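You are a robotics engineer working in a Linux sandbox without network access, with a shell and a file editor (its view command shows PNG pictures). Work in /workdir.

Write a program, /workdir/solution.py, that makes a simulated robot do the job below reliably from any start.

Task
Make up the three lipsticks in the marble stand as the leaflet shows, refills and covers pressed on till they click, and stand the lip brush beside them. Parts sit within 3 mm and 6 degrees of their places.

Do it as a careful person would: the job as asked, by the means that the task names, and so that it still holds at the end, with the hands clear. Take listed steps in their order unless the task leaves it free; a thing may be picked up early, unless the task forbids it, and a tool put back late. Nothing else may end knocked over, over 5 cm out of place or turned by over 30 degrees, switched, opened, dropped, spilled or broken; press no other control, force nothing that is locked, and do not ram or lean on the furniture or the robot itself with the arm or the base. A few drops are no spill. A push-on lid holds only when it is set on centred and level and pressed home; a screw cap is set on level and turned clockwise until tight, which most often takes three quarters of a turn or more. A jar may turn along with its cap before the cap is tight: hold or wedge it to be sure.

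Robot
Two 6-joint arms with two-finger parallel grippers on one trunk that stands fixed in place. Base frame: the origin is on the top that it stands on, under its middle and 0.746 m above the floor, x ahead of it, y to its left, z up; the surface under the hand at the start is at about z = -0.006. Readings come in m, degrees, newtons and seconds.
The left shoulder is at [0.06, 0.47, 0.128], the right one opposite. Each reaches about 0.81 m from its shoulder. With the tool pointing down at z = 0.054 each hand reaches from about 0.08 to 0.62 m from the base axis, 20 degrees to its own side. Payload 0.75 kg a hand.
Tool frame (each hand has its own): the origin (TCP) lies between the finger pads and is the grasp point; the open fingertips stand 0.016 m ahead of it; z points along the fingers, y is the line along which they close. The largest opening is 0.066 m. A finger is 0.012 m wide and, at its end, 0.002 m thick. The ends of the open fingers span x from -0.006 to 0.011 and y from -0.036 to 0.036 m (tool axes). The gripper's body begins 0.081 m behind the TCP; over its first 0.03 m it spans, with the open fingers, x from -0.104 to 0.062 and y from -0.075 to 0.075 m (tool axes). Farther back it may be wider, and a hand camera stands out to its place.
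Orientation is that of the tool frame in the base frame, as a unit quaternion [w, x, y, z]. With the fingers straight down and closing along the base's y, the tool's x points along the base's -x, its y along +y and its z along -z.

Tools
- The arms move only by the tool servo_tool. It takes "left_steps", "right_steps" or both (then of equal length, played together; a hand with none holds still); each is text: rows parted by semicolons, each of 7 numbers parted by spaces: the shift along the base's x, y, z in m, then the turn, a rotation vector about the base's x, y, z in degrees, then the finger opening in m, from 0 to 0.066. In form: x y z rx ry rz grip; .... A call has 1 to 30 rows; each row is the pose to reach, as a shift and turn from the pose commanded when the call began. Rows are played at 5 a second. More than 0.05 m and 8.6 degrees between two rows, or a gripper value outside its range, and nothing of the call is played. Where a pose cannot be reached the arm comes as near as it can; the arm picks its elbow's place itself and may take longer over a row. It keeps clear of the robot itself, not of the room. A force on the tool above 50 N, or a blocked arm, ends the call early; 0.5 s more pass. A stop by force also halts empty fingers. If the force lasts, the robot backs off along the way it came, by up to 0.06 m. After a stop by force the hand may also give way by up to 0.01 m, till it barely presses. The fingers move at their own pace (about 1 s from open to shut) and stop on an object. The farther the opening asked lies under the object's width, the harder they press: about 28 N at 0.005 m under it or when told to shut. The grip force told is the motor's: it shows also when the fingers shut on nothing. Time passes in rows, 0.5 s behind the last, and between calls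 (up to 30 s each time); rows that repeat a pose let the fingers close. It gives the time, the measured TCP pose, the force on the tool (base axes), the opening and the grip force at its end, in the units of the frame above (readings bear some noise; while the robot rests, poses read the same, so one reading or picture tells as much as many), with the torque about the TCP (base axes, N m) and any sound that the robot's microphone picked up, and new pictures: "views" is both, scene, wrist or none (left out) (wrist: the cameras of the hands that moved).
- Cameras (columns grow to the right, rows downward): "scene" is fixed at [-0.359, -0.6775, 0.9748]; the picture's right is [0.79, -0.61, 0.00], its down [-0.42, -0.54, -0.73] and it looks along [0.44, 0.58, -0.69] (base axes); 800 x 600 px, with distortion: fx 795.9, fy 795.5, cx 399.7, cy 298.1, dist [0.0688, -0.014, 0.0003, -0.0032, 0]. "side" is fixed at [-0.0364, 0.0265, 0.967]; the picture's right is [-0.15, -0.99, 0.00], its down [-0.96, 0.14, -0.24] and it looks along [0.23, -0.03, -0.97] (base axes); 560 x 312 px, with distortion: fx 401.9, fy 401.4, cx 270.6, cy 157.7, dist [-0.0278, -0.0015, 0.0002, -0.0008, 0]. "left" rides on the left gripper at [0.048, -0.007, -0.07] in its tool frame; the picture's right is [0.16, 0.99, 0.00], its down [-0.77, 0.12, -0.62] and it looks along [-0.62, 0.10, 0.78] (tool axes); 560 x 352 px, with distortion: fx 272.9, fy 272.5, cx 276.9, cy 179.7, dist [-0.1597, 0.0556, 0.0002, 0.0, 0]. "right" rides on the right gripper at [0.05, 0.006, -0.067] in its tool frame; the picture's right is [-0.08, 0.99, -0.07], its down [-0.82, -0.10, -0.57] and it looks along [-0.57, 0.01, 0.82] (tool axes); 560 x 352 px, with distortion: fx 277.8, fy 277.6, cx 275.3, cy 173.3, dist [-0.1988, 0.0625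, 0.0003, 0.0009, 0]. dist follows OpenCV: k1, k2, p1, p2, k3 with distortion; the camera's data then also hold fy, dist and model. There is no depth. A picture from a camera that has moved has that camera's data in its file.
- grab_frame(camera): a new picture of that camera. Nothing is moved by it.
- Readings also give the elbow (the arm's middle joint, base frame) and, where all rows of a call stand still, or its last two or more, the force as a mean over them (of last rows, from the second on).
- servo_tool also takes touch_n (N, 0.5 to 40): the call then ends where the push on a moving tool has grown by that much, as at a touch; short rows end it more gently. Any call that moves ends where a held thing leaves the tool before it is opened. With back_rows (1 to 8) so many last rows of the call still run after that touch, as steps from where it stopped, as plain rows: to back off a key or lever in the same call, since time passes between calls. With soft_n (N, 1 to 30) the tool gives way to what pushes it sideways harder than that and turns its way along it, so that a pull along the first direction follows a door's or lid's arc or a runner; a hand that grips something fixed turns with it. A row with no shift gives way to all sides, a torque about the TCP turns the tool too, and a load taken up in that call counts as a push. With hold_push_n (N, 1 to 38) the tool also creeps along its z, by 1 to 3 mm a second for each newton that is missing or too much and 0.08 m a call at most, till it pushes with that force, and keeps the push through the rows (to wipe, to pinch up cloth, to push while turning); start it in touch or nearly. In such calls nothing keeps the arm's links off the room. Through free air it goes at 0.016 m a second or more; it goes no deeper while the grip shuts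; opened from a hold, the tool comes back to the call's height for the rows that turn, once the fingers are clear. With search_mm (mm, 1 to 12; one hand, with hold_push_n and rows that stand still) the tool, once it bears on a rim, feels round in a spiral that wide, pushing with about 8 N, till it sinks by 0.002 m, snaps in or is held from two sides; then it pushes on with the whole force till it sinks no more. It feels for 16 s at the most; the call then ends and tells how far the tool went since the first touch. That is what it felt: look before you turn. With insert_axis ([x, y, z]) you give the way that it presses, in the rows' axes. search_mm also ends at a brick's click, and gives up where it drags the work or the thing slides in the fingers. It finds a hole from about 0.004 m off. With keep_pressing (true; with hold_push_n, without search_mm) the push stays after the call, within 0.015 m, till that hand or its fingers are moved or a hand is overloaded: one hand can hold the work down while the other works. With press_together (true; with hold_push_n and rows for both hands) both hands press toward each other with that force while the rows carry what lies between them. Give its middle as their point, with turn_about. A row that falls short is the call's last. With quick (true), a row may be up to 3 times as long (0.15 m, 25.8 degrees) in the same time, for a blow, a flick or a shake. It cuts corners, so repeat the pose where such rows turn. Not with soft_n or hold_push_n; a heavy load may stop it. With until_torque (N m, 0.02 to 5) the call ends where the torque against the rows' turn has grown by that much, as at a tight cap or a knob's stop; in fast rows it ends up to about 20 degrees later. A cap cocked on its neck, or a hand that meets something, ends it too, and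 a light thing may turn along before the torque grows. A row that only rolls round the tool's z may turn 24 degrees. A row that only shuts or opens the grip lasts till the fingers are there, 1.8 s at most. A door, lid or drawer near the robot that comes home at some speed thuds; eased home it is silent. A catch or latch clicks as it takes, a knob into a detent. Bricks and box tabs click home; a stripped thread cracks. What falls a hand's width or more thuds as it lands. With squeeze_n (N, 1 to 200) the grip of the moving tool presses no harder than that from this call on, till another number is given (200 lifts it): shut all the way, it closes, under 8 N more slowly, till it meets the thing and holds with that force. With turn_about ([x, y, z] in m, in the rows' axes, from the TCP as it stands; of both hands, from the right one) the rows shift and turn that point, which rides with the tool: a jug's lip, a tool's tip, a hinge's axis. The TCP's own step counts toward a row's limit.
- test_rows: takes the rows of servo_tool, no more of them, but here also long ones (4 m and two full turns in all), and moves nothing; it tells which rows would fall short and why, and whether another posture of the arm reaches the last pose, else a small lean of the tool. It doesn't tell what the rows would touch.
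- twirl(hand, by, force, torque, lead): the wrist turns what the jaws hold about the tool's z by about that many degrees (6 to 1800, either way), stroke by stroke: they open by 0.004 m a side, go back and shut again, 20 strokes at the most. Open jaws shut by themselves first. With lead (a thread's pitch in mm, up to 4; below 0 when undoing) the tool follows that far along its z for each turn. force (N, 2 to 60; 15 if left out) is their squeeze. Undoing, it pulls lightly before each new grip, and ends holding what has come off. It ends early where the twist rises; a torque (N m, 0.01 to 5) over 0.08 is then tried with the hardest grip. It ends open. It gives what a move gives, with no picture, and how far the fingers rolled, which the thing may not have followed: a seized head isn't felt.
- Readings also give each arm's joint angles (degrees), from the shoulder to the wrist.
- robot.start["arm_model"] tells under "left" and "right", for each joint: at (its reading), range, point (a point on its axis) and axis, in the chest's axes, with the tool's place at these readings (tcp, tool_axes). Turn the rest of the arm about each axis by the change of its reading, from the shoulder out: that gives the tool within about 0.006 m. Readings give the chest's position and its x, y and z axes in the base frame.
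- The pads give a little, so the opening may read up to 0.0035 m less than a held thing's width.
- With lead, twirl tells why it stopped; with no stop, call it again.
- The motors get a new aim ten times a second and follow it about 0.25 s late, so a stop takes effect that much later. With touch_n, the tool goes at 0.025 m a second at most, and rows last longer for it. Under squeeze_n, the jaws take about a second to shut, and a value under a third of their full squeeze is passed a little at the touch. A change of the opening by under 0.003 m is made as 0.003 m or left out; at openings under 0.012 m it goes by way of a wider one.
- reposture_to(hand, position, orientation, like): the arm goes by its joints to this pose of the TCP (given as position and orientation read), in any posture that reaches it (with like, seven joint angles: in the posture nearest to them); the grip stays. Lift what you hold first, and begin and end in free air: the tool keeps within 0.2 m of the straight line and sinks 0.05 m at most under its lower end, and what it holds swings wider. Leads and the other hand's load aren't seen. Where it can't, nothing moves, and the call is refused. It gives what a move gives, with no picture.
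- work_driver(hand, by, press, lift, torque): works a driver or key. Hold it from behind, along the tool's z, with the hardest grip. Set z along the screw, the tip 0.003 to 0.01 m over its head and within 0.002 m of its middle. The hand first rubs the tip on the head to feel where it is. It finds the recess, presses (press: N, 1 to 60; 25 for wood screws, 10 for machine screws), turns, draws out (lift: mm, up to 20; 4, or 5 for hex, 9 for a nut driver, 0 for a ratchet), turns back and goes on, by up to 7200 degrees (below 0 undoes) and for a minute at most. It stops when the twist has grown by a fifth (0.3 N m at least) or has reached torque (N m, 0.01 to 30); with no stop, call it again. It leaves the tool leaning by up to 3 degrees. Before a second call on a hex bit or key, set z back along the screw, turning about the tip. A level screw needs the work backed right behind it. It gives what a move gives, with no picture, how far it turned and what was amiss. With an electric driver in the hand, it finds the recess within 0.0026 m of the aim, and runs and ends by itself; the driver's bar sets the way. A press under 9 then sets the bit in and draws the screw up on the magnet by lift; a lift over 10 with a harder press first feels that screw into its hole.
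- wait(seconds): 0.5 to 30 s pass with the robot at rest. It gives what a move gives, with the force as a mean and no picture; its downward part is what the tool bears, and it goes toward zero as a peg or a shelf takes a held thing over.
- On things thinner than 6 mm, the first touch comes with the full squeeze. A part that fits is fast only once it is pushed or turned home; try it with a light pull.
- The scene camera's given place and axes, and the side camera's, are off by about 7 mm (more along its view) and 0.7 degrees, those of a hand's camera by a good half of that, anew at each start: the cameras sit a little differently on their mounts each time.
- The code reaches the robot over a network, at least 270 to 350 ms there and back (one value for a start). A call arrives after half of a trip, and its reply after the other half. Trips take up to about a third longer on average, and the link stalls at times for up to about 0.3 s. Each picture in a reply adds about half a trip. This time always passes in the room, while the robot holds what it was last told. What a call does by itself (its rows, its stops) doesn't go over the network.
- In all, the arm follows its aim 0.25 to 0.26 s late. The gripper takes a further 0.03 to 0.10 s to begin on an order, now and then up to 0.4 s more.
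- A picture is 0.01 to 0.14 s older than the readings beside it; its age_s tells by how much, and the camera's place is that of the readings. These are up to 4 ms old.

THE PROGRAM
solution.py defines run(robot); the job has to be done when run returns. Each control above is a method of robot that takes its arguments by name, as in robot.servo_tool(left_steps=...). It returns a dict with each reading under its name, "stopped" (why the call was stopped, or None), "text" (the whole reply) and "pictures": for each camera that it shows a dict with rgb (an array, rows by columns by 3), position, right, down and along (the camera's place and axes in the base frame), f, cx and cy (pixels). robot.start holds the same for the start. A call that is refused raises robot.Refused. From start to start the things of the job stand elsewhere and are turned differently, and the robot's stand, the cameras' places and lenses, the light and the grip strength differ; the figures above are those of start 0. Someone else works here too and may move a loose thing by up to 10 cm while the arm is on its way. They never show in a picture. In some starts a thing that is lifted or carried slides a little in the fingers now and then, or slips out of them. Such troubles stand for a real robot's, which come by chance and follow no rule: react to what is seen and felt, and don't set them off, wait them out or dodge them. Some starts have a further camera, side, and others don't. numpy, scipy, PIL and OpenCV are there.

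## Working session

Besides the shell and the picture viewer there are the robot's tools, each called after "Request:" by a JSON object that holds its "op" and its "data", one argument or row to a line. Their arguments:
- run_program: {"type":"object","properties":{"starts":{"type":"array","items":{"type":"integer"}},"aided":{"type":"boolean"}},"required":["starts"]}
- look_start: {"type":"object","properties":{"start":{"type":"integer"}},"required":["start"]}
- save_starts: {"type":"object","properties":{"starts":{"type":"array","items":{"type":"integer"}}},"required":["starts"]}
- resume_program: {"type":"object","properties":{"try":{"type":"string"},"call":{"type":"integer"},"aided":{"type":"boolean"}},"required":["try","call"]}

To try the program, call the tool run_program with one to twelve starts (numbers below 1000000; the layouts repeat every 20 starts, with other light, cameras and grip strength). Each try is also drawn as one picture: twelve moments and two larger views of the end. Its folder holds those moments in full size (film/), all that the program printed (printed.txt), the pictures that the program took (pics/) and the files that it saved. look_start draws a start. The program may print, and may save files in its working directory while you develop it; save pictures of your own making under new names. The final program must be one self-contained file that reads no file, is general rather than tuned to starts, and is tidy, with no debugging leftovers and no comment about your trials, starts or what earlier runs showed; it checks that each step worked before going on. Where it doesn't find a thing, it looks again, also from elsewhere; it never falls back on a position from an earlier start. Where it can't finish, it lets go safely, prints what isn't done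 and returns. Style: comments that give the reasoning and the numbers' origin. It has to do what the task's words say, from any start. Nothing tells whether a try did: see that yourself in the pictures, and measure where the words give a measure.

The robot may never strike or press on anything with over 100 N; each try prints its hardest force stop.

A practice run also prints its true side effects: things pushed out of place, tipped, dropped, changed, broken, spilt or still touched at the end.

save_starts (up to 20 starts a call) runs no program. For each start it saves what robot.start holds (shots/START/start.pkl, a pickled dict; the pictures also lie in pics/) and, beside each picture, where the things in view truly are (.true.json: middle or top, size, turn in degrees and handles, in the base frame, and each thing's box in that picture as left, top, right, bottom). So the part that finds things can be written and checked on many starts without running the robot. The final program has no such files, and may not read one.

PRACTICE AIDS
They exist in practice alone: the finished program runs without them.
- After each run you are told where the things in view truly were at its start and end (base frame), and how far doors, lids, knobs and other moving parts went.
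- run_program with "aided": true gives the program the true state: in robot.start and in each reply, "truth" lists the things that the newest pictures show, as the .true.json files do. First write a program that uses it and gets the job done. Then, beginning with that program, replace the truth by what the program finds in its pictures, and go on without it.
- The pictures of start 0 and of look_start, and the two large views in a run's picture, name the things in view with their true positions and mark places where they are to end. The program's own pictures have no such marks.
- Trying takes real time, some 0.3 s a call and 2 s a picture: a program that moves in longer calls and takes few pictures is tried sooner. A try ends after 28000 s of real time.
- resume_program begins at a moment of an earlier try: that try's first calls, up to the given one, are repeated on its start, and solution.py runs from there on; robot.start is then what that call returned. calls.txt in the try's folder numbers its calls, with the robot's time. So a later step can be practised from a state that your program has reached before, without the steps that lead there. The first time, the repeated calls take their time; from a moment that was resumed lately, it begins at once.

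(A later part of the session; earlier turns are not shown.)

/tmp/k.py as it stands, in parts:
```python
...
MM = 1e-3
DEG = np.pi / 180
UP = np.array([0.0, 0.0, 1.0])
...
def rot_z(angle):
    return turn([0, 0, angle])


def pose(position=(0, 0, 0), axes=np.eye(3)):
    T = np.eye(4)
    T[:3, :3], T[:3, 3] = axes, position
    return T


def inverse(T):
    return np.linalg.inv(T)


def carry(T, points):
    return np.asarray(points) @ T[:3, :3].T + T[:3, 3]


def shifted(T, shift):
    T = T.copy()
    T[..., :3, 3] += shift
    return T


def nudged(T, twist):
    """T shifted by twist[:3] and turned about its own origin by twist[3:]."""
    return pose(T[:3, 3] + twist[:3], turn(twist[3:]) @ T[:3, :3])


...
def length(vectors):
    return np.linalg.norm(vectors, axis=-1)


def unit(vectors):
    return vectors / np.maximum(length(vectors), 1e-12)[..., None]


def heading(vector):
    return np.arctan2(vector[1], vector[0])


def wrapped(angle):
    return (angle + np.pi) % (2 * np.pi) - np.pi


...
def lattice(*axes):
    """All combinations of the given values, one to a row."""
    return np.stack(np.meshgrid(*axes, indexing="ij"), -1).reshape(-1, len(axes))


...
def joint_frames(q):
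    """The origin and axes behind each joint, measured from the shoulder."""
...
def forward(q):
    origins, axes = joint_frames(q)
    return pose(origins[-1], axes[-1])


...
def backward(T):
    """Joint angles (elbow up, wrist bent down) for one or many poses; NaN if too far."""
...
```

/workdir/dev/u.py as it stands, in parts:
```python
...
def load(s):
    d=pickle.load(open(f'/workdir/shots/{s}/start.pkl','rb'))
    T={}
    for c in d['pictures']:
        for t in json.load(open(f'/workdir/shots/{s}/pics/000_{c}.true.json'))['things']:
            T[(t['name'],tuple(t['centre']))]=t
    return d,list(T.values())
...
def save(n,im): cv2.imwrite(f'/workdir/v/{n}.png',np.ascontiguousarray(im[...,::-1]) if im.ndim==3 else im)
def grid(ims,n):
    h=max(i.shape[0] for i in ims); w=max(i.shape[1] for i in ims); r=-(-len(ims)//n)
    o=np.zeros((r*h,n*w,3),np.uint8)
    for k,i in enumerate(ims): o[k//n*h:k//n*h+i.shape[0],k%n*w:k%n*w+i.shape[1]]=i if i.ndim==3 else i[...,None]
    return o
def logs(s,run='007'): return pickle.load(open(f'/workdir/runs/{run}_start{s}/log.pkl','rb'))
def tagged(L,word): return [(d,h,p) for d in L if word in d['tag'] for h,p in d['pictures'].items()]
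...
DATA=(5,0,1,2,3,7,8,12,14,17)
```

View /workdir/v/a.png

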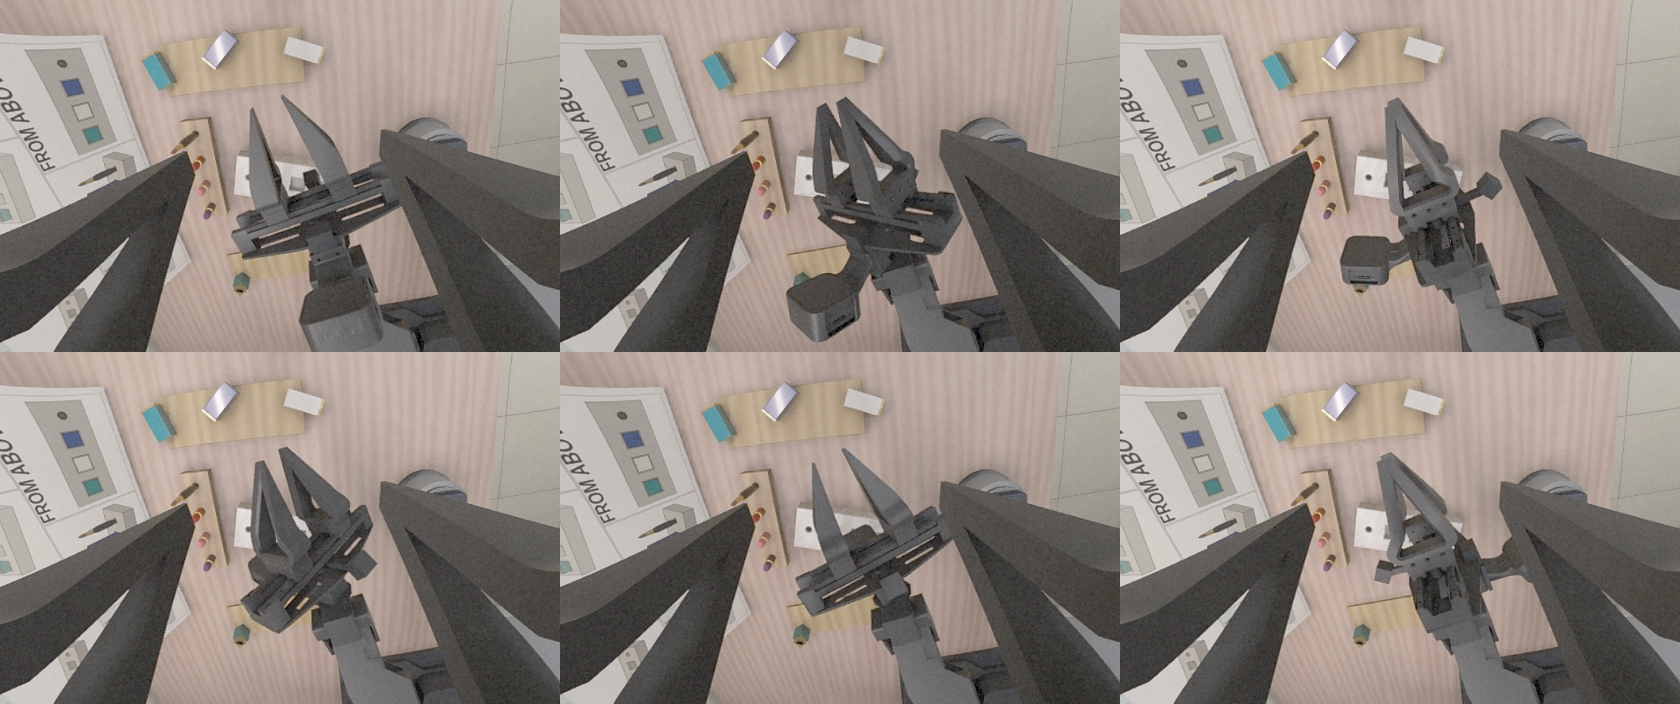

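View /workdir/v/b.png

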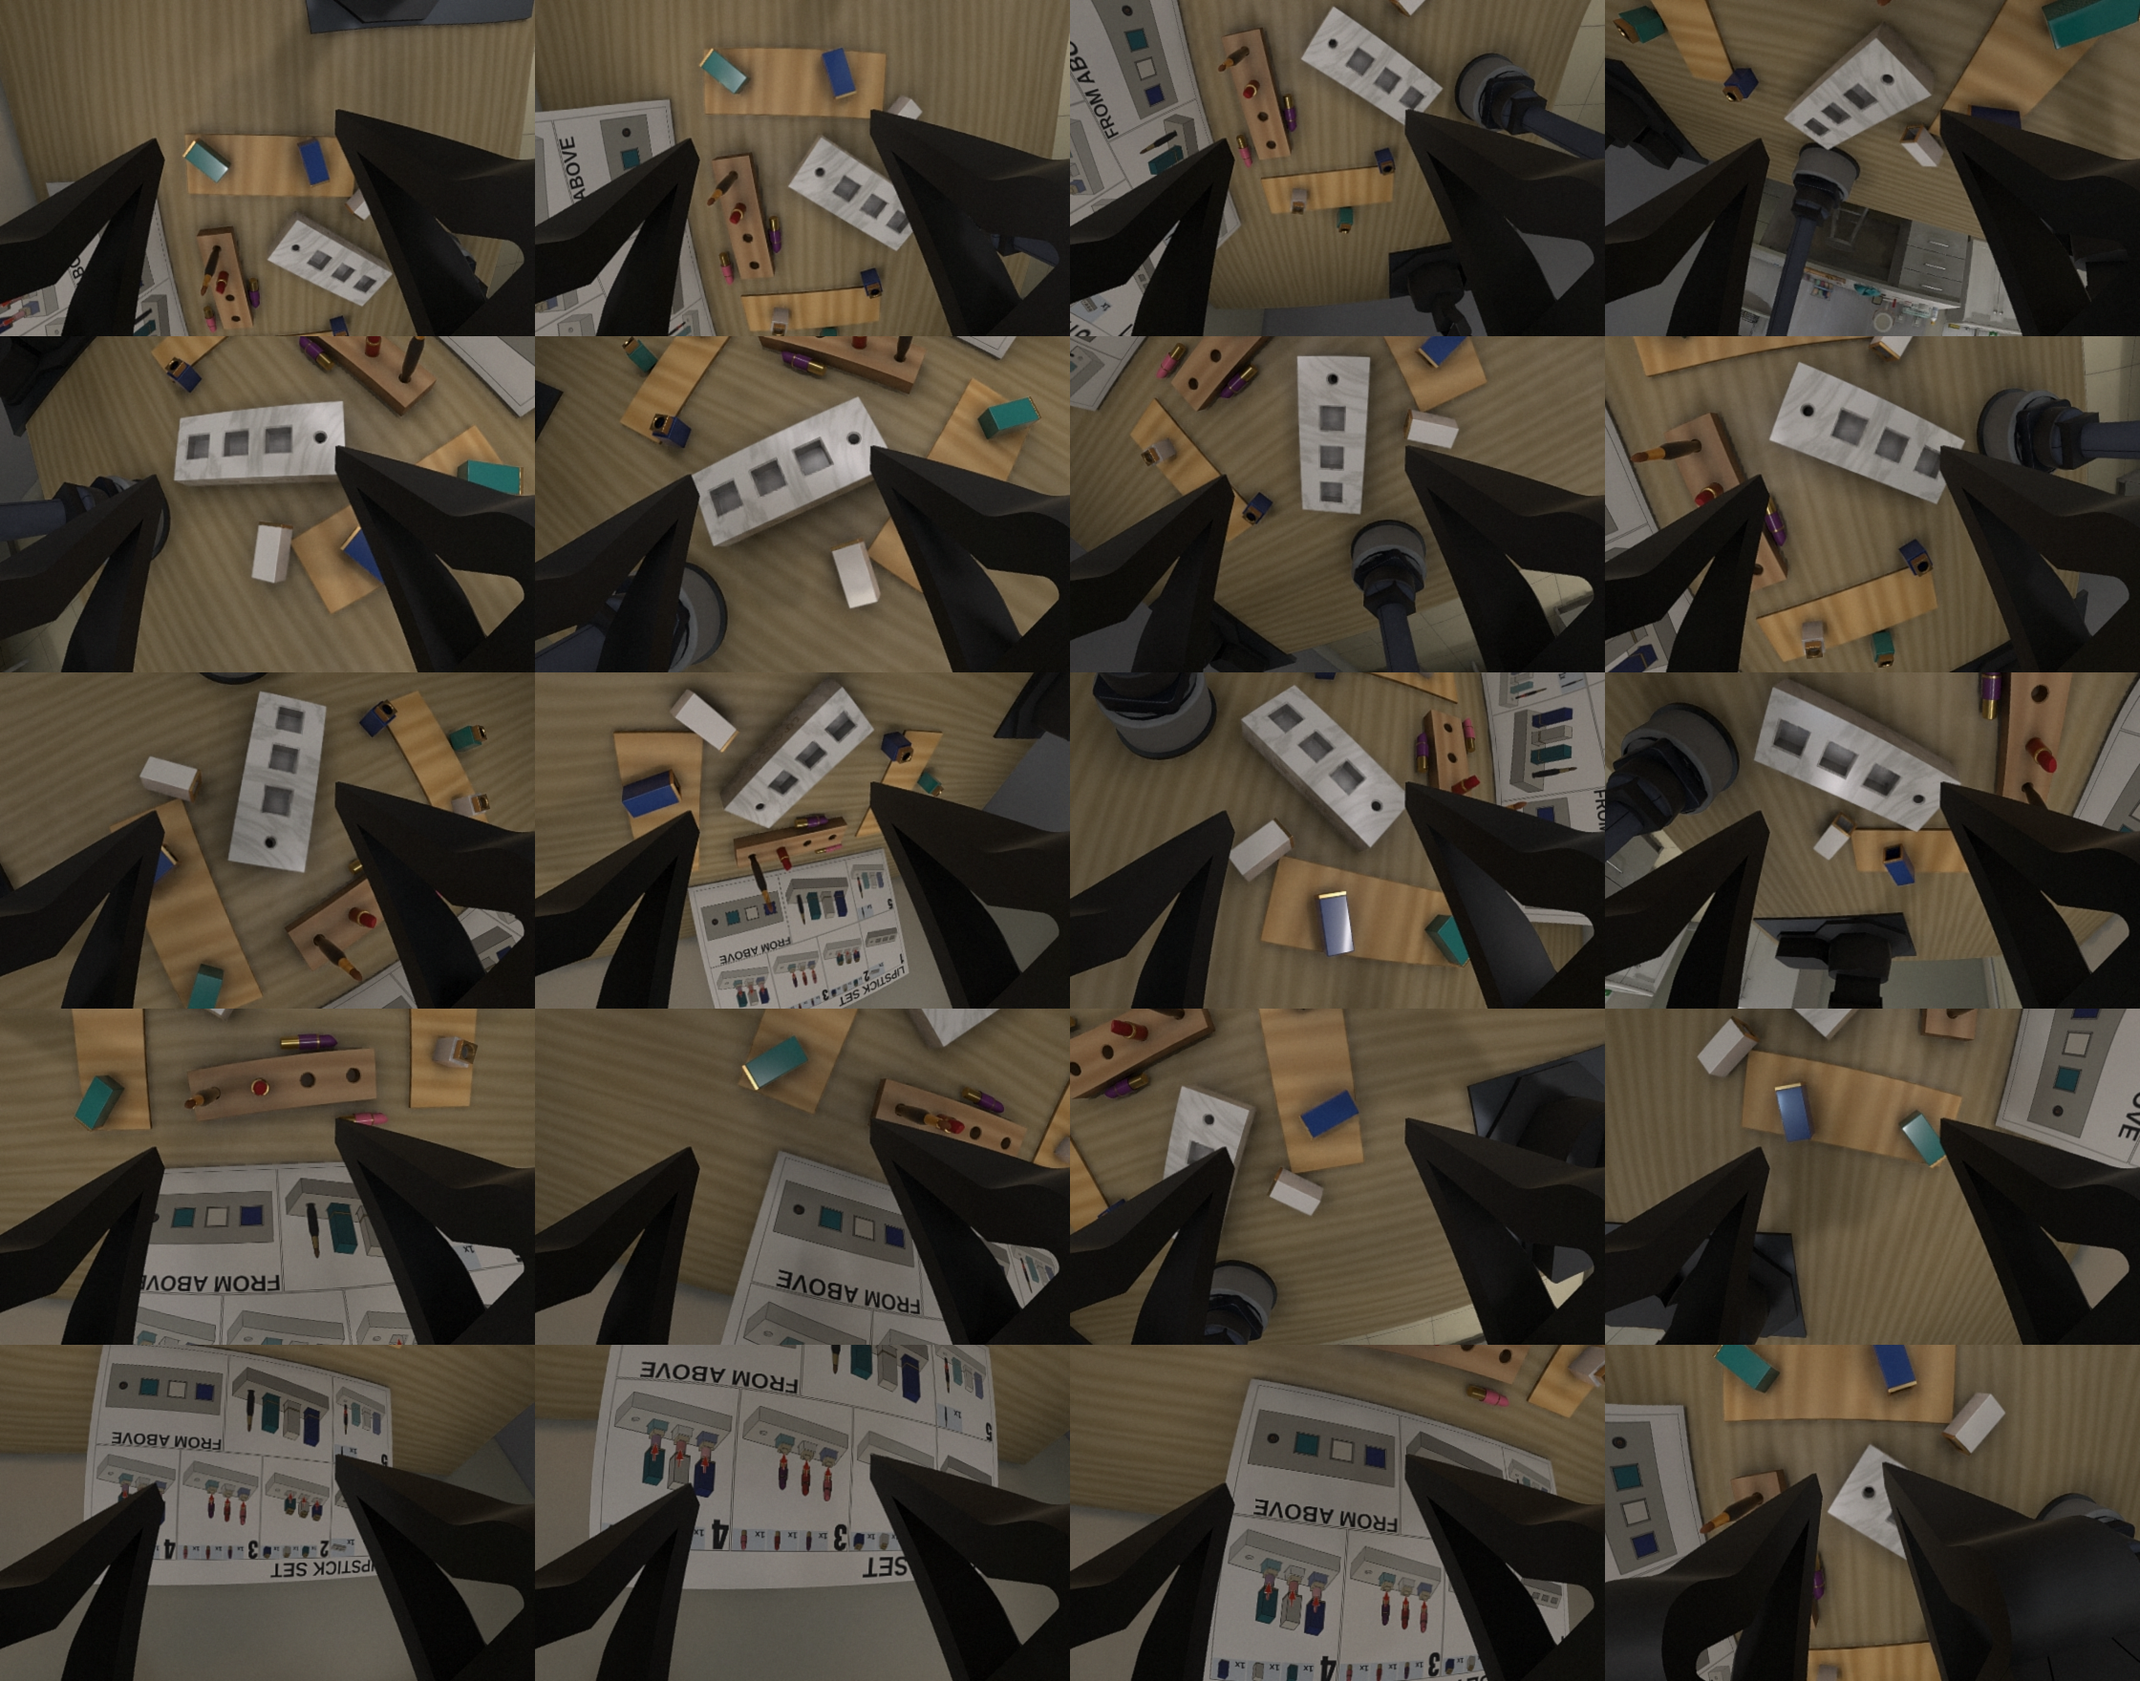

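```bash
cd /workdir && cat > src/30_shapes.py <<'EOF'


# ---------------------------------------------------------------------------
# Shapes. A thing is a few square or round solids, with points along its edges.
# ---------------------------------------------------------------------------

class Shape:
    """Built in mm, kept in m. An edge point is a row of: place, direction, the
    outward normals of the two faces that meet there, and whether it is sharp
    (a round side has an edge only where it turns away from the eye)."""

    def __init__(self, spacing):
        self.spacing = spacing
        self.solids = []
        self.edges = np.zeros((0, 13))

    def _add(self, places, direction, face_a, face_b, sharp=True):
        columns = np.broadcast_arrays(places * MM, direction, face_a, face_b)
        self.edges = np.r_[self.edges, np.c_[np.hstack(columns), np.full(len(places), sharp)]]

    def line(self, a, b, face_a=UP, face_b=UP, sharp=True):
        a, b = np.array(a, float), np.array(b, float)
        count = max(1, round(length(b - a) / self.spacing))
        shares = (np.arange(count) + 1)[:, None] / (count + 1)
        self._add(a + (b - a) * shares, unit(b - a), face_a, face_b, sharp)
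        return self

    def square(self, half_x, half_y, z, facing, x=0, y=0, drawn=False):
        """A level rim. `facing` is 1 or -1 on a top or bottom and 0 for a band
        round the sides; a `drawn` one lies within the top or bottom."""
        corners = np.array([[1, 1, 0], [-1, 1, 0], [-1, -1, 0], [1, -1, 0]]) * [half_x, half_y, 0]
        for a, b in zip(corners, np.roll(corners, -1, 0)):
            side = unit(a + b)
            self.line(a + [x, y, z], b + [x, y, z],
                      facing * UP if drawn else side, facing * UP if facing else side)
        return self

    def circle(self, radius, z, facing, x=0, y=0, drawn=False):
        sides = spokes(max(8, round(2 * np.pi * radius / self.spacing)))
        self._add(sides * radius + [x, y, z], np.cross(UP, sides),
                  facing * UP if drawn else sides, facing * UP if facing else sides)
        return self

    def solid(self, half_x, half_y, low, high, is_round=False, y=0):
        self.solids.append((np.array([0, y, (low + high) / 2]) * MM,
                            np.array([half_x, half_y, (high - low) / 2]) * MM, is_round))
        return self

    def block(self, half_x, half_y, low, high):
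        for sx, sy in itertools.product((-1, 1), repeat=2):
            self.line([sx * half_x, sy * half_y, low], [sx * half_x, sy * half_y, high],
                      np.array([sx, 0, 0]), np.array([0, sy, 0]))
        return self.solid(half_x, half_y, low, high)

    def rod(self, low_radius, high_radius, low, high):
        half_step = rot_z(np.pi / 24)
        for side in spokes(24):
            self.line(side * low_radius + low * UP, side * high_radius + high * UP,
                      half_step @ side, half_step.T @ side, sharp=False)
        radius = max(low_radius, high_radius)
        return self.solid(radius, radius, low, high, is_round=True)


def spokes(count):
    angles = np.arange(count) * 2 * np.pi / count
    return np.c_[np.cos(angles), np.sin(angles), np.zeros(count)]


class Thing:
    """A shape at a pose. `size` is this set's factor on the nominal measures."""

    def __init__(self, kind, T, size=1.0, colour=None):
        self.kind, self.pose, self.size, self.colour = kind, T, size, colour
        self.shape = SHAPES[kind]
        self.match = 0.0

    def __str__(self):
        return f"{self.colour} {self.kind}" if self.colour else self.kind

    def at(self, T):
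        return Thing(self.kind, T, self.size, self.colour)

    def point(self, nominal):
        return carry(self.pose, np.asarray(nominal) * self.size)

    def nominal(self, points):
        return (points - self.pose[:3, 3]) @ self.pose[:3, :3] / self.size

    def distance(self, points):
        """How far each point is from the surface; negative inside."""
        local = self.nominal(points)
        nearest = np.inf
        for middle, half, is_round in self.shape.solids:
            beyond = abs(local - middle) - half
            if is_round:
                beyond = np.stack([length(local[..., :2]) - half[0], beyond[..., 2]], -1)
            nearest = np.minimum(
                nearest, length(np.maximum(beyond, 0)) + np.minimum(beyond.max(-1), 0))
        return nearest * self.size

    def hides(self, eye, points, swell=-0.3 * MM):
        """Which points it hides from the eye. It is shrunk a little so that it
        does not hide its own edges."""
        start = self.nominal(eye)
        rays = self.nominal(points) - start + 1e-12
        hidden = np.zeros(len(points), bool)
        for middle, half, is_round in self.shape.solids:
            a, b = (middle - half - swell - start) / rays, (middle + half + swell - start) / rays
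            enter = np.maximum(np.minimum(a, b).max(1), 0)
            leave = np.minimum(np.maximum(a, b).min(1), 1)
            hit = enter < leave
            if is_round:
                closest = np.clip(-(rays[:, :2] @ start[:2]) / length(rays[:, :2]) ** 2, enter, leave)
                hit &= length(start[:2] + rays[:, :2] * closest[:, None]) < half[0] + swell
            hidden |= hit
        return hidden

    def edges_seen_from(self, eye):
        """Nominal places and directions of the edge points that face the eye."""
        edges = self.shape.edges
        sight = self.nominal(eye) - edges[:, :3]
        a, b = (sight * edges[:, 6:9]).sum(1) > 0, (sight * edges[:, 9:12]).sum(1) > 0
        edges = edges[(a != b) | (a & (edges[:, 12] > 0))]
        edges = edges[~self.hides(eye, self.point(edges[:, :3]))]
        return edges[:, :3], edges[:, 3:6]
EOF
cat > src/35_measures.py <<'EOF'


POCKETS = (-60, -18, 24)
BRUSH_HOLE = 62.5


def stand_shape():
    shape = Shape(5).block(85, 35, -30, 0).square(85, 35, 0, 1)
    for x in POCKETS:
        shape.square(13.85, 13.85, 0, 1, x=x, drawn=True)
    return shape.circle(6.25, 0, 1, x=BRUSH_HOLE, drawn=True)


SHAPES = {"stand": stand_shape()}
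FINGER = np.array([[-3, 0, 16], [9, 0, 16], [-3, 2, 16], [9, 2, 16], [-35, 0, -60], [20, 0, -60], [-35, 18, -45], [20, 18, -45]]) * MM
EOF
cat > src/40_pictures.py <<'EOF'


# ---------------------------------------------------------------------------
# Pictures
# ---------------------------------------------------------------------------

class Picture:
    """One picture. That of a hand camera keeps the joint angles it was taken
    at, so that its pose improves with the arm's calibration."""

    def __init__(self, data, arm=None):
        self.rgb = cv2.GaussianBlur(data["rgb"].astype(np.float32), (0, 0), 0.7)
        self.focal = np.array([data["f"], data.get("fy", data["f"])])
        self.centre = np.array([data["cx"], data["cy"]])
        self.distortion = data.get("dist", np.zeros(5))
        self.camera = told_camera(data)
        self.arm = arm
        self.clear = np.ones(self.rgb.shape[:2], np.uint8)
        if arm:
            self.joints = backward(shifted(self.camera @ inverse(arm.told_mount), -arm.shoulder))
            self.gap = arm.gap
            self.place()

    def place(self):
        """Take the camera's pose from the arm, and blank out the fingers."""
        tool = self.arm.tool_at(self.joints)
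        self.camera = tool @ self.arm.mount
        self.clear[:] = 1
        for side in (-1, 1):
            corners = self.project(carry(tool, (FINGER + [0, self.gap / 2, 0]) * [1, side, 1]))
            cv2.fillConvexPoly(self.clear, cv2.convexHull(corners.astype(np.int32)), 0)
        self.clear = cv2.erode(self.clear, np.ones((9, 9)))

    @property
    def eye(self):
        return self.camera[:3, 3]

    def project(self, points, camera=None):
        local = carry(inverse(self.camera if camera is None else camera), points)
        depth = np.maximum(local[..., 2], MM)
        x, y = local[..., 0] / depth, local[..., 1] / depth
        k1, k2, p1, p2, k3 = self.distortion
        # The lens polynomial holds within the picture only (its corners are at r2 < 3).
        r2 = np.minimum(x * x + y * y, 3)
        gain = 1 + r2 * (k1 + r2 * (k2 + r2 * k3)) + 2 * np.clip(p1 * y + p2 * x, -0.1, 0.1)
        return np.stack([x * gain + p2 * r2, y * gain + p1 * r2], -1) * self.focal + self.centre

    def colours(self, pixels):
        return sample(self.rgb, pixels, cv2.BORDER_REPLICATE)

    def shows(self, pixels):
        return sample(self.clear, pixels, cv2.BORDER_CONSTANT) > 0


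def told_camera(data):
    axes = Rotation.from_matrix(np.c_[data["right"], data["down"], data["along"]])
    return pose(data["position"], axes.as_matrix())


def sample(image, pixels, border):
    """The image's values at any array of pixel places."""
    flat = np.clip(pixels, -9, 9999).astype(np.float32).reshape(-1, 2)
    padded = np.pad(flat, ((0, 512 - len(flat) % 512), (0, 0))).reshape(-1, 512, 2)
    values = cv2.remap(image, padded, None, cv2.INTER_LINEAR, borderMode=border)
    return values.reshape(-1, *image.shape[2:])[:len(flat)].reshape(
        pixels.shape[:-1] + image.shape[2:])
EOF
cat > src/45_fitting.py <<'EOF'


# ---------------------------------------------------------------------------
# Fitting a shape's edges to pictures
# ---------------------------------------------------------------------------

STEP = 0.5  # px between the samples across an edge


class Outline:
    """A thing's edge points in one picture, and the contrast across each of
    them, up to `reach` pixels to either side."""

    def __init__(self, thing, picture, others, reach):
        nominal, directions = thing.edges_seen_from(picture.eye)
        points = thing.point(nominal)
        seen = picture.shows(picture.project(points))
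        for other in others:
            seen[seen] = ~other.hides(picture.eye, points[seen])
        self.nominal, points = nominal[seen], points[seen]
        self.pixels = picture.project(points)
        slopes = (picture.project(points[:, None] + 1e-5 * np.eye(3)) - self.pixels[:, None]) / 1e-5
        along = np.einsum("nk,nkj->nj", directions[seen] @ thing.pose[:3, :3].T, slopes)
        self.across = unit(along[:, ::-1] * [1, -1])
        per_shift = np.einsum("nkj,nj->nk", slopes, self.across)
        # Pixels that each point moves across its edge for a twist of the thing.
        self.rates = np.c_[per_shift, np.cross(points - thing.pose[:3, 3], per_shift)]
        offsets = np.arange(-reach - STEP, reach + 1.5 * STEP, STEP)
        colours = picture.colours(self.pixels[:, None] + self.across[:, None] * offsets[:, None])
        # A contrast of 1 is just above grain and wood stripes: per pixel, 3 grey
        # levels and 6 % of the brightness there.
        self.contrast = (length(colours[:, 2:] - colours[:, :-2])
                         / (3 + 0.06 * length(colours).mean(1, keepdims=True)))


def sureness(contrast):
    """From 0 to 1, so that one glaring edge cannot outvote several plain ones."""
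    return contrast ** 2 / (1 + contrast ** 2)


def nearest_edges(contrast, expected, tolerance):
    """For each point, the offset (px) of the likeliest edge, and its sureness."""
    offsets = (np.arange(contrast.shape[1]) - contrast.shape[1] // 2)[1:-1] * STEP
    before, here, after = contrast[:, :-2], contrast[:, 1:-1], contrast[:, 2:]
    likely = ((here > before) & (here >= after)) * sureness(here) * np.exp(
        -0.5 * ((offsets - expected[:, None]) / tolerance) ** 2)
    best = np.arange(len(here)), likely.argmax(1)
    bend = np.maximum(2 * here[best] - before[best] - after[best], 1e-6)
    fine = np.clip((after[best] - before[best]) / (2 * bend), -0.5, 0.5)
    return offsets[best[1]] + STEP * fine, likely[best]


def search_edges(contrast, rates, start):
    """The step (in units of the doubt) that lays most points on edges. Random
    trials close in on it, so a nearer but wrong edge does not catch the fit."""
    chance = np.random.default_rng(0)
    rows, middle = np.arange(len(rates)), contrast.shape[1] // 2
    best = np.zeros(rates.shape[1])
    for width in (1, 0.6, 0.35, 0.2, 0.1):
        blur = max(0.7, 0.25 * width * np.median(length(rates))) / STEP
        support = gaussian_filter1d(maximum_filter1d(sureness(contrast), round(blur) | 1), blur)
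        trials = best + np.r_[[0 * best], chance.normal(0, width, (300, len(best)))]
        columns = np.clip(np.rint(trials @ rates.T / STEP).astype(int) + middle, 0, 2 * middle)
        scores = support[rows, columns].mean(1) - 0.002 * ((start + trials) ** 2).sum(1)
        best = trials[scores.argmax()]
    return best


def fit(thing, pictures, doubt, others=(), searches=1):
    """The thing moved to where its edges match the pictures best; its `match`
    tells how well. Each column of `doubt` is a twist by which it may be off."""
    amounts = np.zeros(doubt.shape[1])
    for stage in range(searches + 2):
        found = thing.at(nudged(thing.pose, doubt @ amounts))
        outlines = [Outline(found, p, others, 24 if stage < searches else 4) for p in pictures]
        if sum(len(o.pixels) for o in outlines) < 8:
            return found
        rates = np.concatenate([o.rates for o in outlines]) @ doubt
        contrast = np.concatenate([o.contrast for o in outlines])
        if stage < searches:
            amounts += search_edges(contrast, rates, amounts)
            continue
        # Points of one edge err together, so each counts as if it were 1 px unsure.
        step = 0 * amounts
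        for tolerance in (1.5, 1.2, 0.9, 0.9):
            offsets, weights = nearest_edges(contrast, rates @ step, tolerance)
            weighted = rates.T * weights
            step = np.linalg.solve(weighted @ rates + np.eye(len(step)), weighted @ offsets - amounts)
        amounts += step
    found = thing.at(nudged(thing.pose, doubt @ amounts))
    found.match = weights.mean()
    return found


def doubt_of(level=0.0, height=0.0, tilt=0.0, yaw=0.0):
    """Doubts in mm and degrees, as `fit` takes them."""
    spread = np.array([level * MM, level * MM, height * MM, tilt * DEG, tilt * DEG, yaw * DEG])
    return np.diag(spread)[:, spread > 0]
EOF
cat > src/50_stand.py <<'EOF'


# ---------------------------------------------------------------------------
# Finding the stand
# ---------------------------------------------------------------------------

def spot_stand(picture, top, sizes):
    """Where the picture looks most like the stand, if its top is at height `top`.

    The picture is laid onto that plane and searched for a face that is brighter
    in blue than its surroundings (wood) and than its own pockets."""
    cell = 2 * MM
    xs, ys = np.arange(-0.05, 0.55, cell), np.arange(-0.35, 0.35, cell)
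    pixels = picture.project(lattice(xs, ys, [top])).reshape(len(xs), len(ys), 2)
    blue = cv2.GaussianBlur(np.log(picture.colours(pixels)[..., 2] + 20), (0, 0), 1)
    slope = np.stack(np.gradient(blue), -1)
    slope *= (picture.shows(pixels) / (length(slope) + 0.06))[..., None]
    # Summed over a face, this is the share of its border that brightens inward.
    inflow = -(np.gradient(slope[..., 0], axis=0) + np.gradient(slope[..., 1], axis=1))
    span = np.arange(-52, 53) * cell
    best = (-np.inf,)
    for size, yaw in itertools.product(sizes, np.arange(0, 360, 4) * DEG):
        x, y, _ = (lattice(span, span, [0]) @ rot_z(yaw) / (size * MM)).T
        face = (abs(x) < 85) & (abs(y) < 35) & (np.hypot(x - BRUSH_HOLE, y) > 6)
        for pocket in POCKETS:
            face &= np.maximum(abs(x - pocket), abs(y)) > 13
        scores = cv2.matchTemplate(inflow.astype(np.float32),
                                   face.reshape(len(span), -1).astype(np.float32), cv2.TM_CCORR)
        i, j = np.unravel_index(scores.argmax(), scores.shape)
        best = max(best, (scores[i, j] / size, xs[i] - span[0], ys[j] - span[0], yaw, size))
    _, x, y, yaw, size = best
    rough = Thing("stand", pose([x, y, top], rot_z(yaw)), size)
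    return fit(rough, [picture], stand_doubt(rough, picture), searches=2)


def stand_doubt(stand, picture):
    """An uncalibrated picture fixes the line of sight, but less so the distance and tilt."""
    sight = unit(stand.pose[:3, 3] - picture.eye)
    return np.c_[doubt_of(1.5, 1.5, 2.5, 2), np.r_[8 * MM * sight, 0, 0, 0]]
EOF
cat > build.sh <<'EOF'
#!/bin/sh
# usage: build.sh [extra]  -> dev/lib.py from src
cd /workdir; cat src/[0-9]*.py > dev/lib.py
EOF
chmod +x build.sh; ./build.sh; cat > dev/t10.py <<'EOF'
from u import *
from lib import *
import time
class A:
    def __init__(s,st,h):
        m=st['arm_model'][h]; s.shoulder=np.array(m['point'][1])+[0,0,.128]
        T=pose(np.array(m['tcp'])+[0,0,.128],Rotation.from_matrix(np.array(m['tool_axes']).T).as_matrix())
        s.told_mount=inverse(T)@told_camera(st['pictures'][h]); s.mount=s.told_mount; s.gap=.066
    def tool_at(s,q): return shifted(forward(q),s.shoulder)
def draw(p,things,z=1):
    im=cv2.resize(np.clip(p.rgb,0,255).astype(np.uint8),None,fx=z,fy=z,interpolation=cv2.INTER_CUBIC)
    cs,_=cv2.findContours(cv2.resize(1-p.clear,None,fx=z,fy=z),cv2.RETR_LIST,1); cv2.drawContours(im,cs,-1,(255,0,255))
    for t in things:
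        for u in Outline(t,p,[],2).pixels: cv2.circle(im,tuple(int(round((v+.5)*z-.5)) for v in u),1,(0,255,0),-1)
    return im
if __name__=='__main__':
  bad=[]
  for s in DATA:
    L=logs(s); st=[t for t in load(s)[1] if 'marble' in t['name']][0]; o=[]
    for d,h,p in tagged(L,'over')+tagged(L,'cal'):
        P=Picture(p,A(L[0],h)); t0=time.time(); f=spot_stand(P,.024,(.94,1,1.06) if 'over' in d['tag'] else [st['size'][0]/.17])
        e=length(f.pose[:2,3]-st['centre'][:2])*1e3; y=wrapped(heading(f.pose[:3,0])-st['yaw']*DEG)/DEG
        o.append('%.2f/%d/%d'%(f.match,e,y))
        if f.match<.55 or e>30 or abs(y)>8: bad.append(draw(P,[f]))
    print(s,*o,'%.2f'%(time.time()-t0))
  if bad: save('a',grid(bad[:12],3))
EOF
cd dev && time python t10.py
```

```text
5 0.73/5/0 0.77/20/2 0.66/3/0 0.65/1/0 0.70/1/0 0.67/3/0 0.68/2/0 0.68/2/0 0.65/3/0 0.67/4/0 0.70/3/0 0.73/9/2 0.68/15/2 0.69/15/1 0.74/17/2 0.68/16/2 0.70/9/2 0.69/5/2 0.71/3/2 0.72/8/2 0.13
0 0.68/27/0 0.65/27/1 0.66/11/2 0.59/18/0 0.59/19/1 0.68/12/3 0.62/17/2 0.66/13/0 0.67/10/2 0.66/16/1 0.63/15/0 0.48/4/179 0.61/19/-2 0.60/11/0 0.62/12/1 0.61/16/0 0.45/14/178 0.59/5/0 0.65/7/2 0.60/8/-2 0.14
1 0.64/4/0 0.63/8/0 0.61/12/1 0.63/13/0 0.60/11/1 0.62/4/1 0.65/8/1 0.65/8/0 0.62/6/0 0.64/13/0 0.60/15/0 0.61/7/0 0.57/14/2 0.57/11/0 0.56/8/1 0.60/9/0 0.60/8/0 0.64/7/1 0.56/3/1 0.59/11/0 0.13
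2 0.61/4/1 0.65/17/0 0.63/7/1 0.54/6/1 0.57/3/1 0.57/1/1 0.63/7/1 0.60/2/1 0.58/4/1 0.56/6/1 0.57/4/1 0.56/4/0 0.57/2/0 0.56/13/-1 0.56/10/0 0.58/14/0 0.58/17/0 0.62/13/-1 0.54/5/0 0.13
3 0.73/20/0 0.74/11/0 0.68/17/0 0.68/9/3 0.34/23/0 0.70/17/2 0.65/7/0 0.74/20/2 0.69/15/1 0.73/12/2 0.52/16/-179 0.71/6/0 0.71/12/1 0.63/10/0 0.71/15/2 0.69/7/0 0.67/2/0 0.67/8/0 0.73/10/0 0.70/11/0 0.14
7 0.21/113/155 0.70/34/0 0.64/15/0 0.62/12/0 0.53/8/178 0.55/7/178 0.70/25/1 0.73/11/0 0.67/22/1 0.59/12/0 0.65/26/1 0.65/16/0 0.63/3/2 0.67/17/0 0.66/22/0 0.65/17/2 0.66/11/0 0.62/7/3 0.65/8/1 0.70/16/0 0.14
8 0.74/6/0 0.57/10/1 0.65/1/0 0.58/1/0 0.68/3/0 0.67/6/0 0.64/5/0 0.65/6/0 0.64/2/1 0.61/4/0 0.66/0/0 0.55/11/0 0.58/12/0 0.64/7/0 0.56/1/0 0.61/10/0 0.55/6/0 0.61/14/1 0.62/7/0 0.13
12 0.64/16/0 0.67/17/0 0.59/8/0 0.60/4/-1 0.62/7/0 0.63/9/0 0.63/13/-1 0.57/13/-1 0.60/8/-1 0.60/6/0 0.66/6/0 0.66/20/-2 0.64/12/0 0.63/13/0 0.62/5/0 0.75/10/0 0.60/4/0 0.75/11/1 0.69/7/0 0.13
14 0.73/42/0 0.75/12/1 0.65/22/1 0.59/17/3 0.67/26/4 0.65/30/1 0.65/27/1 0.61/19/2 0.66/25/1 0.62/20/2 0.68/12/0 0.67/9/0 0.74/13/0 0.72/13/1 0.67/8/0 0.69/4/0 0.70/9/0 0.68/3/0 0.71/12/1 0.13
17 0.72/14/0 0.65/4/-4 0.67/3/2 0.66/14/1 0.64/10/0 0.69/9/2 0.65/6/2 0.64/11/0 0.67/2/3 0.66/16/1 0.65/17/0 0.64/12/-4 0.58/1/-5 0.64/3/-4 0.64/3/-4 0.58/9/-5 0.68/16/-5 0.58/8/-4 0.69/10/-3 0.62/4/-4 0.14
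real	0m31.646s
user	0m50.958s
sys	0m0.374s
```

```bash
cd /workdir && python - <<'EOF'
s=open('src/50_stand.py').read()
s=s.replace('''    rough = Thing("stand", pose([x, y, top], rot_z(yaw)), size)
    return fit(rough, [picture], stand_doubt(rough, picture), searches=2)
''','''    # Its two ends look much alike, so both ways round are fitted.
    ways = [Thing("stand", pose([x, y, top], rot_z(yaw + flip)), size) for flip in (0, np.pi)]
    return best_of(fit(way, [picture], stand_doubt(way, picture), searches=2) for way in ways)
''')
open('src/50_stand.py','w').write(s)
open('src/45_fitting.py','a').write('''

def best_of(things):
    return max(things, key=lambda thing: thing.match, default=None)
''')
EOF
./build.sh; cat > dev/t11.py <<'EOF'
from t10 import *
out={}
for s in DATA:
    L=logs(s); st=[t for t in load(s)[1] if 'marble' in t['name']][0]; o=[]
    for d,h,p in tagged(L,'over')+tagged(L,'cal'):
        P=Picture(p,A(L[0],h)); f=spot_stand(P,.024,[st['size'][0]/.17])
        if f.match<.45: continue
        O=Outline(f,P,[],4); off,w=nearest_edges(O.contrast,np.zeros(len(O.pixels)),1.2)
        k=w>.3; P.rgb=None; P.clear=None
        o.append((h,P,O.nominal[k],(O.pixels+O.across*off[:,None])[k],O.across[k]))
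    out[s]=(st,o)
pickle.dump(out,open('/tmp/cal.pkl','wb'))
EOF
cat > dev/t12.py <<'EOF'
from t10 import *
import sys
out=pickle.load(open('/tmp/cal.pkl','rb'))
def gtorque(q):
    def U(q):
        o,R=joint_frames(q)
        return 9.81*(.8*(R[1]@[.01,0,.2])[2]+.73*(o[2]+R[2]@[0,0,.18])[2]+.75*(o[3]+R[5]@[-.02,0,.1])[2])
    return np.array([(U(q-d)-U(q+d))/2e-4 for d in np.eye(6)*1e-4])
for s,(st,obs) in out.items():
  for h in ('left','right'):
    D=[]
    for hh,P,X,uv,n in obs:
        if hh!=h: continue
        k=(X[:,2]==0)&((abs(X[:,0])>.084)|(abs(X[:,1])>.034)); c=uv[k].mean(0); n=n*np.sign(((uv-c)*n).sum(1))[:,None]
        D.append((P,X[k],uv[k],n[k],gtorque(P.joints)))
    S0=pose([*st['centre'][:2],st['foot_top_z'][1]],rot_z(st['yaw']*DEG)); s0=st['size'][0]/.17
    def res(x):
        o=[]; S=nudged(S0,x[12:18])
        for P,X,uv,n,g in D:
            C=P.arm.tool_at(P.joints+x[:6]+x[21:27]*g)@nudged(P.arm.mount,x[6:12])
            e=P.project(carry(S,X*s0*(1+x[18])*[1,1+x[19],1]),C); e=e+(e-P.centre)*x[27]
            o.append(((e-uv)*n).sum(1)+x[20])
        return np.concatenate(o)
    sg=np.r_[[.04]*6,[.005]*3,[.01]*3,[.002]*3,.02,.02,.005,.02,.01,.5,[.02]*6,.02]; line=''
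    for name,idx in dict(j=[*range(15),17,18,19,20],jg=[*range(15),*range(17,27)],jf=[*range(15),17,18,19,20,27],all=list(range(28)),jb=list(range(21))).items():
        def f(y):
            x=np.zeros(28); x[idx]=y*sg[idx]; r=res(x); return np.r_[r/(1+(r/.5)**2)**.25,y]
        y=least_squares(f,np.zeros(len(idx)),method='lm',ftol=1e-4).x; x=np.zeros(28); x[idx]=y*sg[idx]
        line+=' %s %.2f'%(name,np.median(abs(res(x)))*1.48)
    print(s,h[0],line,'dq',np.degrees(x[:6]).round(1),'cam',(x[6:9]*1e3).round(0),np.degrees(x[9:12]).round(1),'st',(x[12:15]*1e3).round(1),np.degrees(x[15:18]).round(1),x[18:21].round(3))
EOF
cd dev && python t11.py && time python t12.py
```

```text
5 l  j 0.17 jg 0.15 jf 0.17 all 0.14 jb 0.15 dq [ 0.1  0.4 -0.3 -0.7  0.   0.5] cam [-1.  1. -1.] [ 0.1 -0.3  0. ] st [ 0.4 -1.6 -0.3] [-0.2  0.4  0. ] [-0.002 -0.004  0.045]
5 r  j 0.20 jg 0.19 jf 0.20 all 0.17 jb 0.18 dq [ 0.3 -0.2 -0.2  0.5 -1.2  2.5] cam [-7.  1.  7.] [ 0.4 -0.1  0.1] st [1.6 0.6 0.3] [ 0.1 -0.4  0.2] [ 0.002 -0.001 -0.124]
0 l  j 0.22 jg 0.18 jf 0.23 all 0.17 jb 0.18 dq [-0.3  0.5 -0.   3.   1.3  0.1] cam [-3. -1.  1.] [-0.4 -0.4  0. ] st [-2.   3.7 -0.1] [0.1 0.5 0.2] [-0.003 -0.007  0.398]
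0 r  j 0.28 jg 0.24 jf 0.29 all 0.20 jb 0.24 dq [ 1.6  0.5 -0.2 -3.6 -0.9  2.1] cam [-2. -2.  3.] [0.2 0.2 0.2] st [-0.  -0.7  2.1] [ 0.3  0.5 -0. ] [-0.001 -0.005  0.205]
1 l  j 0.20 jg 0.19 jf 0.20 all 0.17 jb 0.18 dq [-0.4 -0.4  0.2  1.1  0.2  0.3] cam [ -1.  -5. -10.] [0.1 0.3 0.1] st [-0.6  0.9  0.2] [ 0.1 -0.2  0.1] [-0.01  -0.007  0.366]
1 r  j 0.24 jg 0.23 jf 0.24 all 0.21 jb 0.23 dq [-0.7  0.2 -0.2  1.4  1.8  0.8] cam [ 1. -2.  8.] [-0.3 -0.3  0.1] st [-2.   1.7  1. ] [ 0.2  0.3 -0.4] [-0.003 -0.003  0.103]
2 l  j 0.20 jg 0.20 jf 0.20 all 0.19 jb 0.19 dq [-0.6 -0.  -0.   1.4 -0.1  0.8] cam [-2. -3.  4.] [-0.1 -0.2  0.1] st [-0.4  0.  -0.4] [ 0.1 -0.4  0.1] [ 0.003 -0.001  0.038]
2 r  j 0.17 jg 0.17 jf 0.17 all 0.16 jb 0.17 dq [ 0.3 -0.  -0.3  0.5 -1.4 -0.9] cam [-0.  4. -5.] [-0.2 -0.2 -0.1] st [3.  2.1 0.7] [-0.   0.1  0.3] [-0.008 -0.003  0.136]
3 l  j 0.50 jg 0.45 jf 0.46 all 0.44 jb 0.52 dq [-1.4  1.7 -1.3  4.5  0.4  0.2] cam [-4. -4. 12.] [-0.1 -0.4  0.1] st [ 0.1  3.3 -2.7] [-0.2 -0.1 -0.1] [-0.074 -0.059  3.743]
3 r  j 0.22 jg 0.20 jf 0.21 all 0.20 jb 0.20 dq [-1.1  0.  -0.   1.9  1.4 -0.7] cam [-3. -2. -3.] [-0.4  0.1 -0. ] st [-1.4  0.8  0.3] [ 0.3 -0.2 -0.2] [ 0.001 -0.005  0.207]
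7 l  j 0.25 jg 0.23 jf 0.26 all 0.21 jb 0.25 dq [-1.4  0.1 -0.   1.6 -2.9 -1.5] cam [-4.  2.  5.] [ 0.1  0.1 -0.1] st [ 4.6 -2.1 -0.3] [-0.2  0.  -0.4] [ 0.008  0.002 -0.308]
7 r  j 0.23 jg 0.23 jf 0.23 all 0.22 jb 0.23 dq [-1.5 -0.4 -0.2  4.8 -0.5 -0.5] cam [-6.  4.  5.] [ 0.6 -0.1 -0.1] st [3.2 5.2 0.3] [ 0.1 -0.1  0.4] [-0.005 -0.008  0.377]
8 l  j 0.19 jg 0.17 jf 0.18 all 0.14 jb 0.17 dq [-0.5  0.4 -0.2  1.   0.  -0.4] cam [ 2.  1. -3.] [-0.2 -0.2 -0. ] st [-1.3  0.8 -0.1] [-0.1  0.4  0.2] [ 0.001 -0.001 -0.086]
8 r  j 0.22 jg 0.21 jf 0.21 all 0.20 jb 0.21 dq [ 0.7  0.2 -0.3 -2.5  0.   1.2] cam [-1.  7.  0.] [-0.1 -0.2 -0. ] st [ 0.8 -2.1  1.4] [0.1 0.4 0.2] [ 0.001 -0.003  0.084]
12 l  j 0.21 jg 0.18 jf 0.20 all 0.17 jb 0.19 dq [ 1.2 -0.  -0.5 -2.9  1.4 -0.2] cam [ 3. -3.  1.] [-0.6 -0.   0. ] st [ 0.3 -3.6 -0.4] [-0.3 -0.5  0.1] [ 0.001 -0.001  0.019]
12 r  j 0.24 jg 0.24 jf 0.24 all 0.23 jb 0.23 dq [ 1.3 -0.1  0.2 -2.6 -1.9  1.1] cam [-0. -1. -1.] [-0.1  0.   0.1] st [ 2.  -1.   0.4] [0.1 0.1 0.4] [ 0.002 -0.003  0.062]
14 l  j 0.26 jg 0.22 jf 0.24 all 0.21 jb 0.25 dq [-0.3  0.7  0.1  3.6  2.7  0.4] cam [ 4.  2. -3.] [-0.5 -0.3 -0. ] st [-3.4  3.6 -1.8] [-0.2  0.5  0.5] [-0.01  -0.013  0.521]
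14 r  j 0.20 jg 0.17 jf 0.19 all 0.16 jb 0.19 dq [ 0.1 -0.1 -0.2 -1.4  1.2  1. ] cam [-2.  4.  2.] [-0.1  0.4  0. ] st [-0.8 -0.8  1.4] [ 0.2 -0.  -0.1] [ 0.    -0.003  0.086]
17 l  j 0.18 jg 0.17 jf 0.18 all 0.17 jb 0.18 dq [-1.2  0.1 -0.1  3.3 -0.2  0.3] cam [ 6. -2. -7.] [-0.1 -0.2  0. ] st [-0.1  2.4  0.5] [-0.1  0.  -0. ] [-0.002 -0.004  0.074]
17 r  j 0.25 jg 0.18 jf 0.25 all 0.18 jb 0.24 dq [ 1.  -0.3 -0.1 -2.3 -0.7 -4.1] cam [-2.  1. -1.] [-0.  -0.1 -0.3] st [1.6 0.3 2.5] [ 0.3 -0.1  0.2] [-0.001 -0.002 -0.001]
real	0m33.876s
user	0m33.171s
sys	0m0.102s
```

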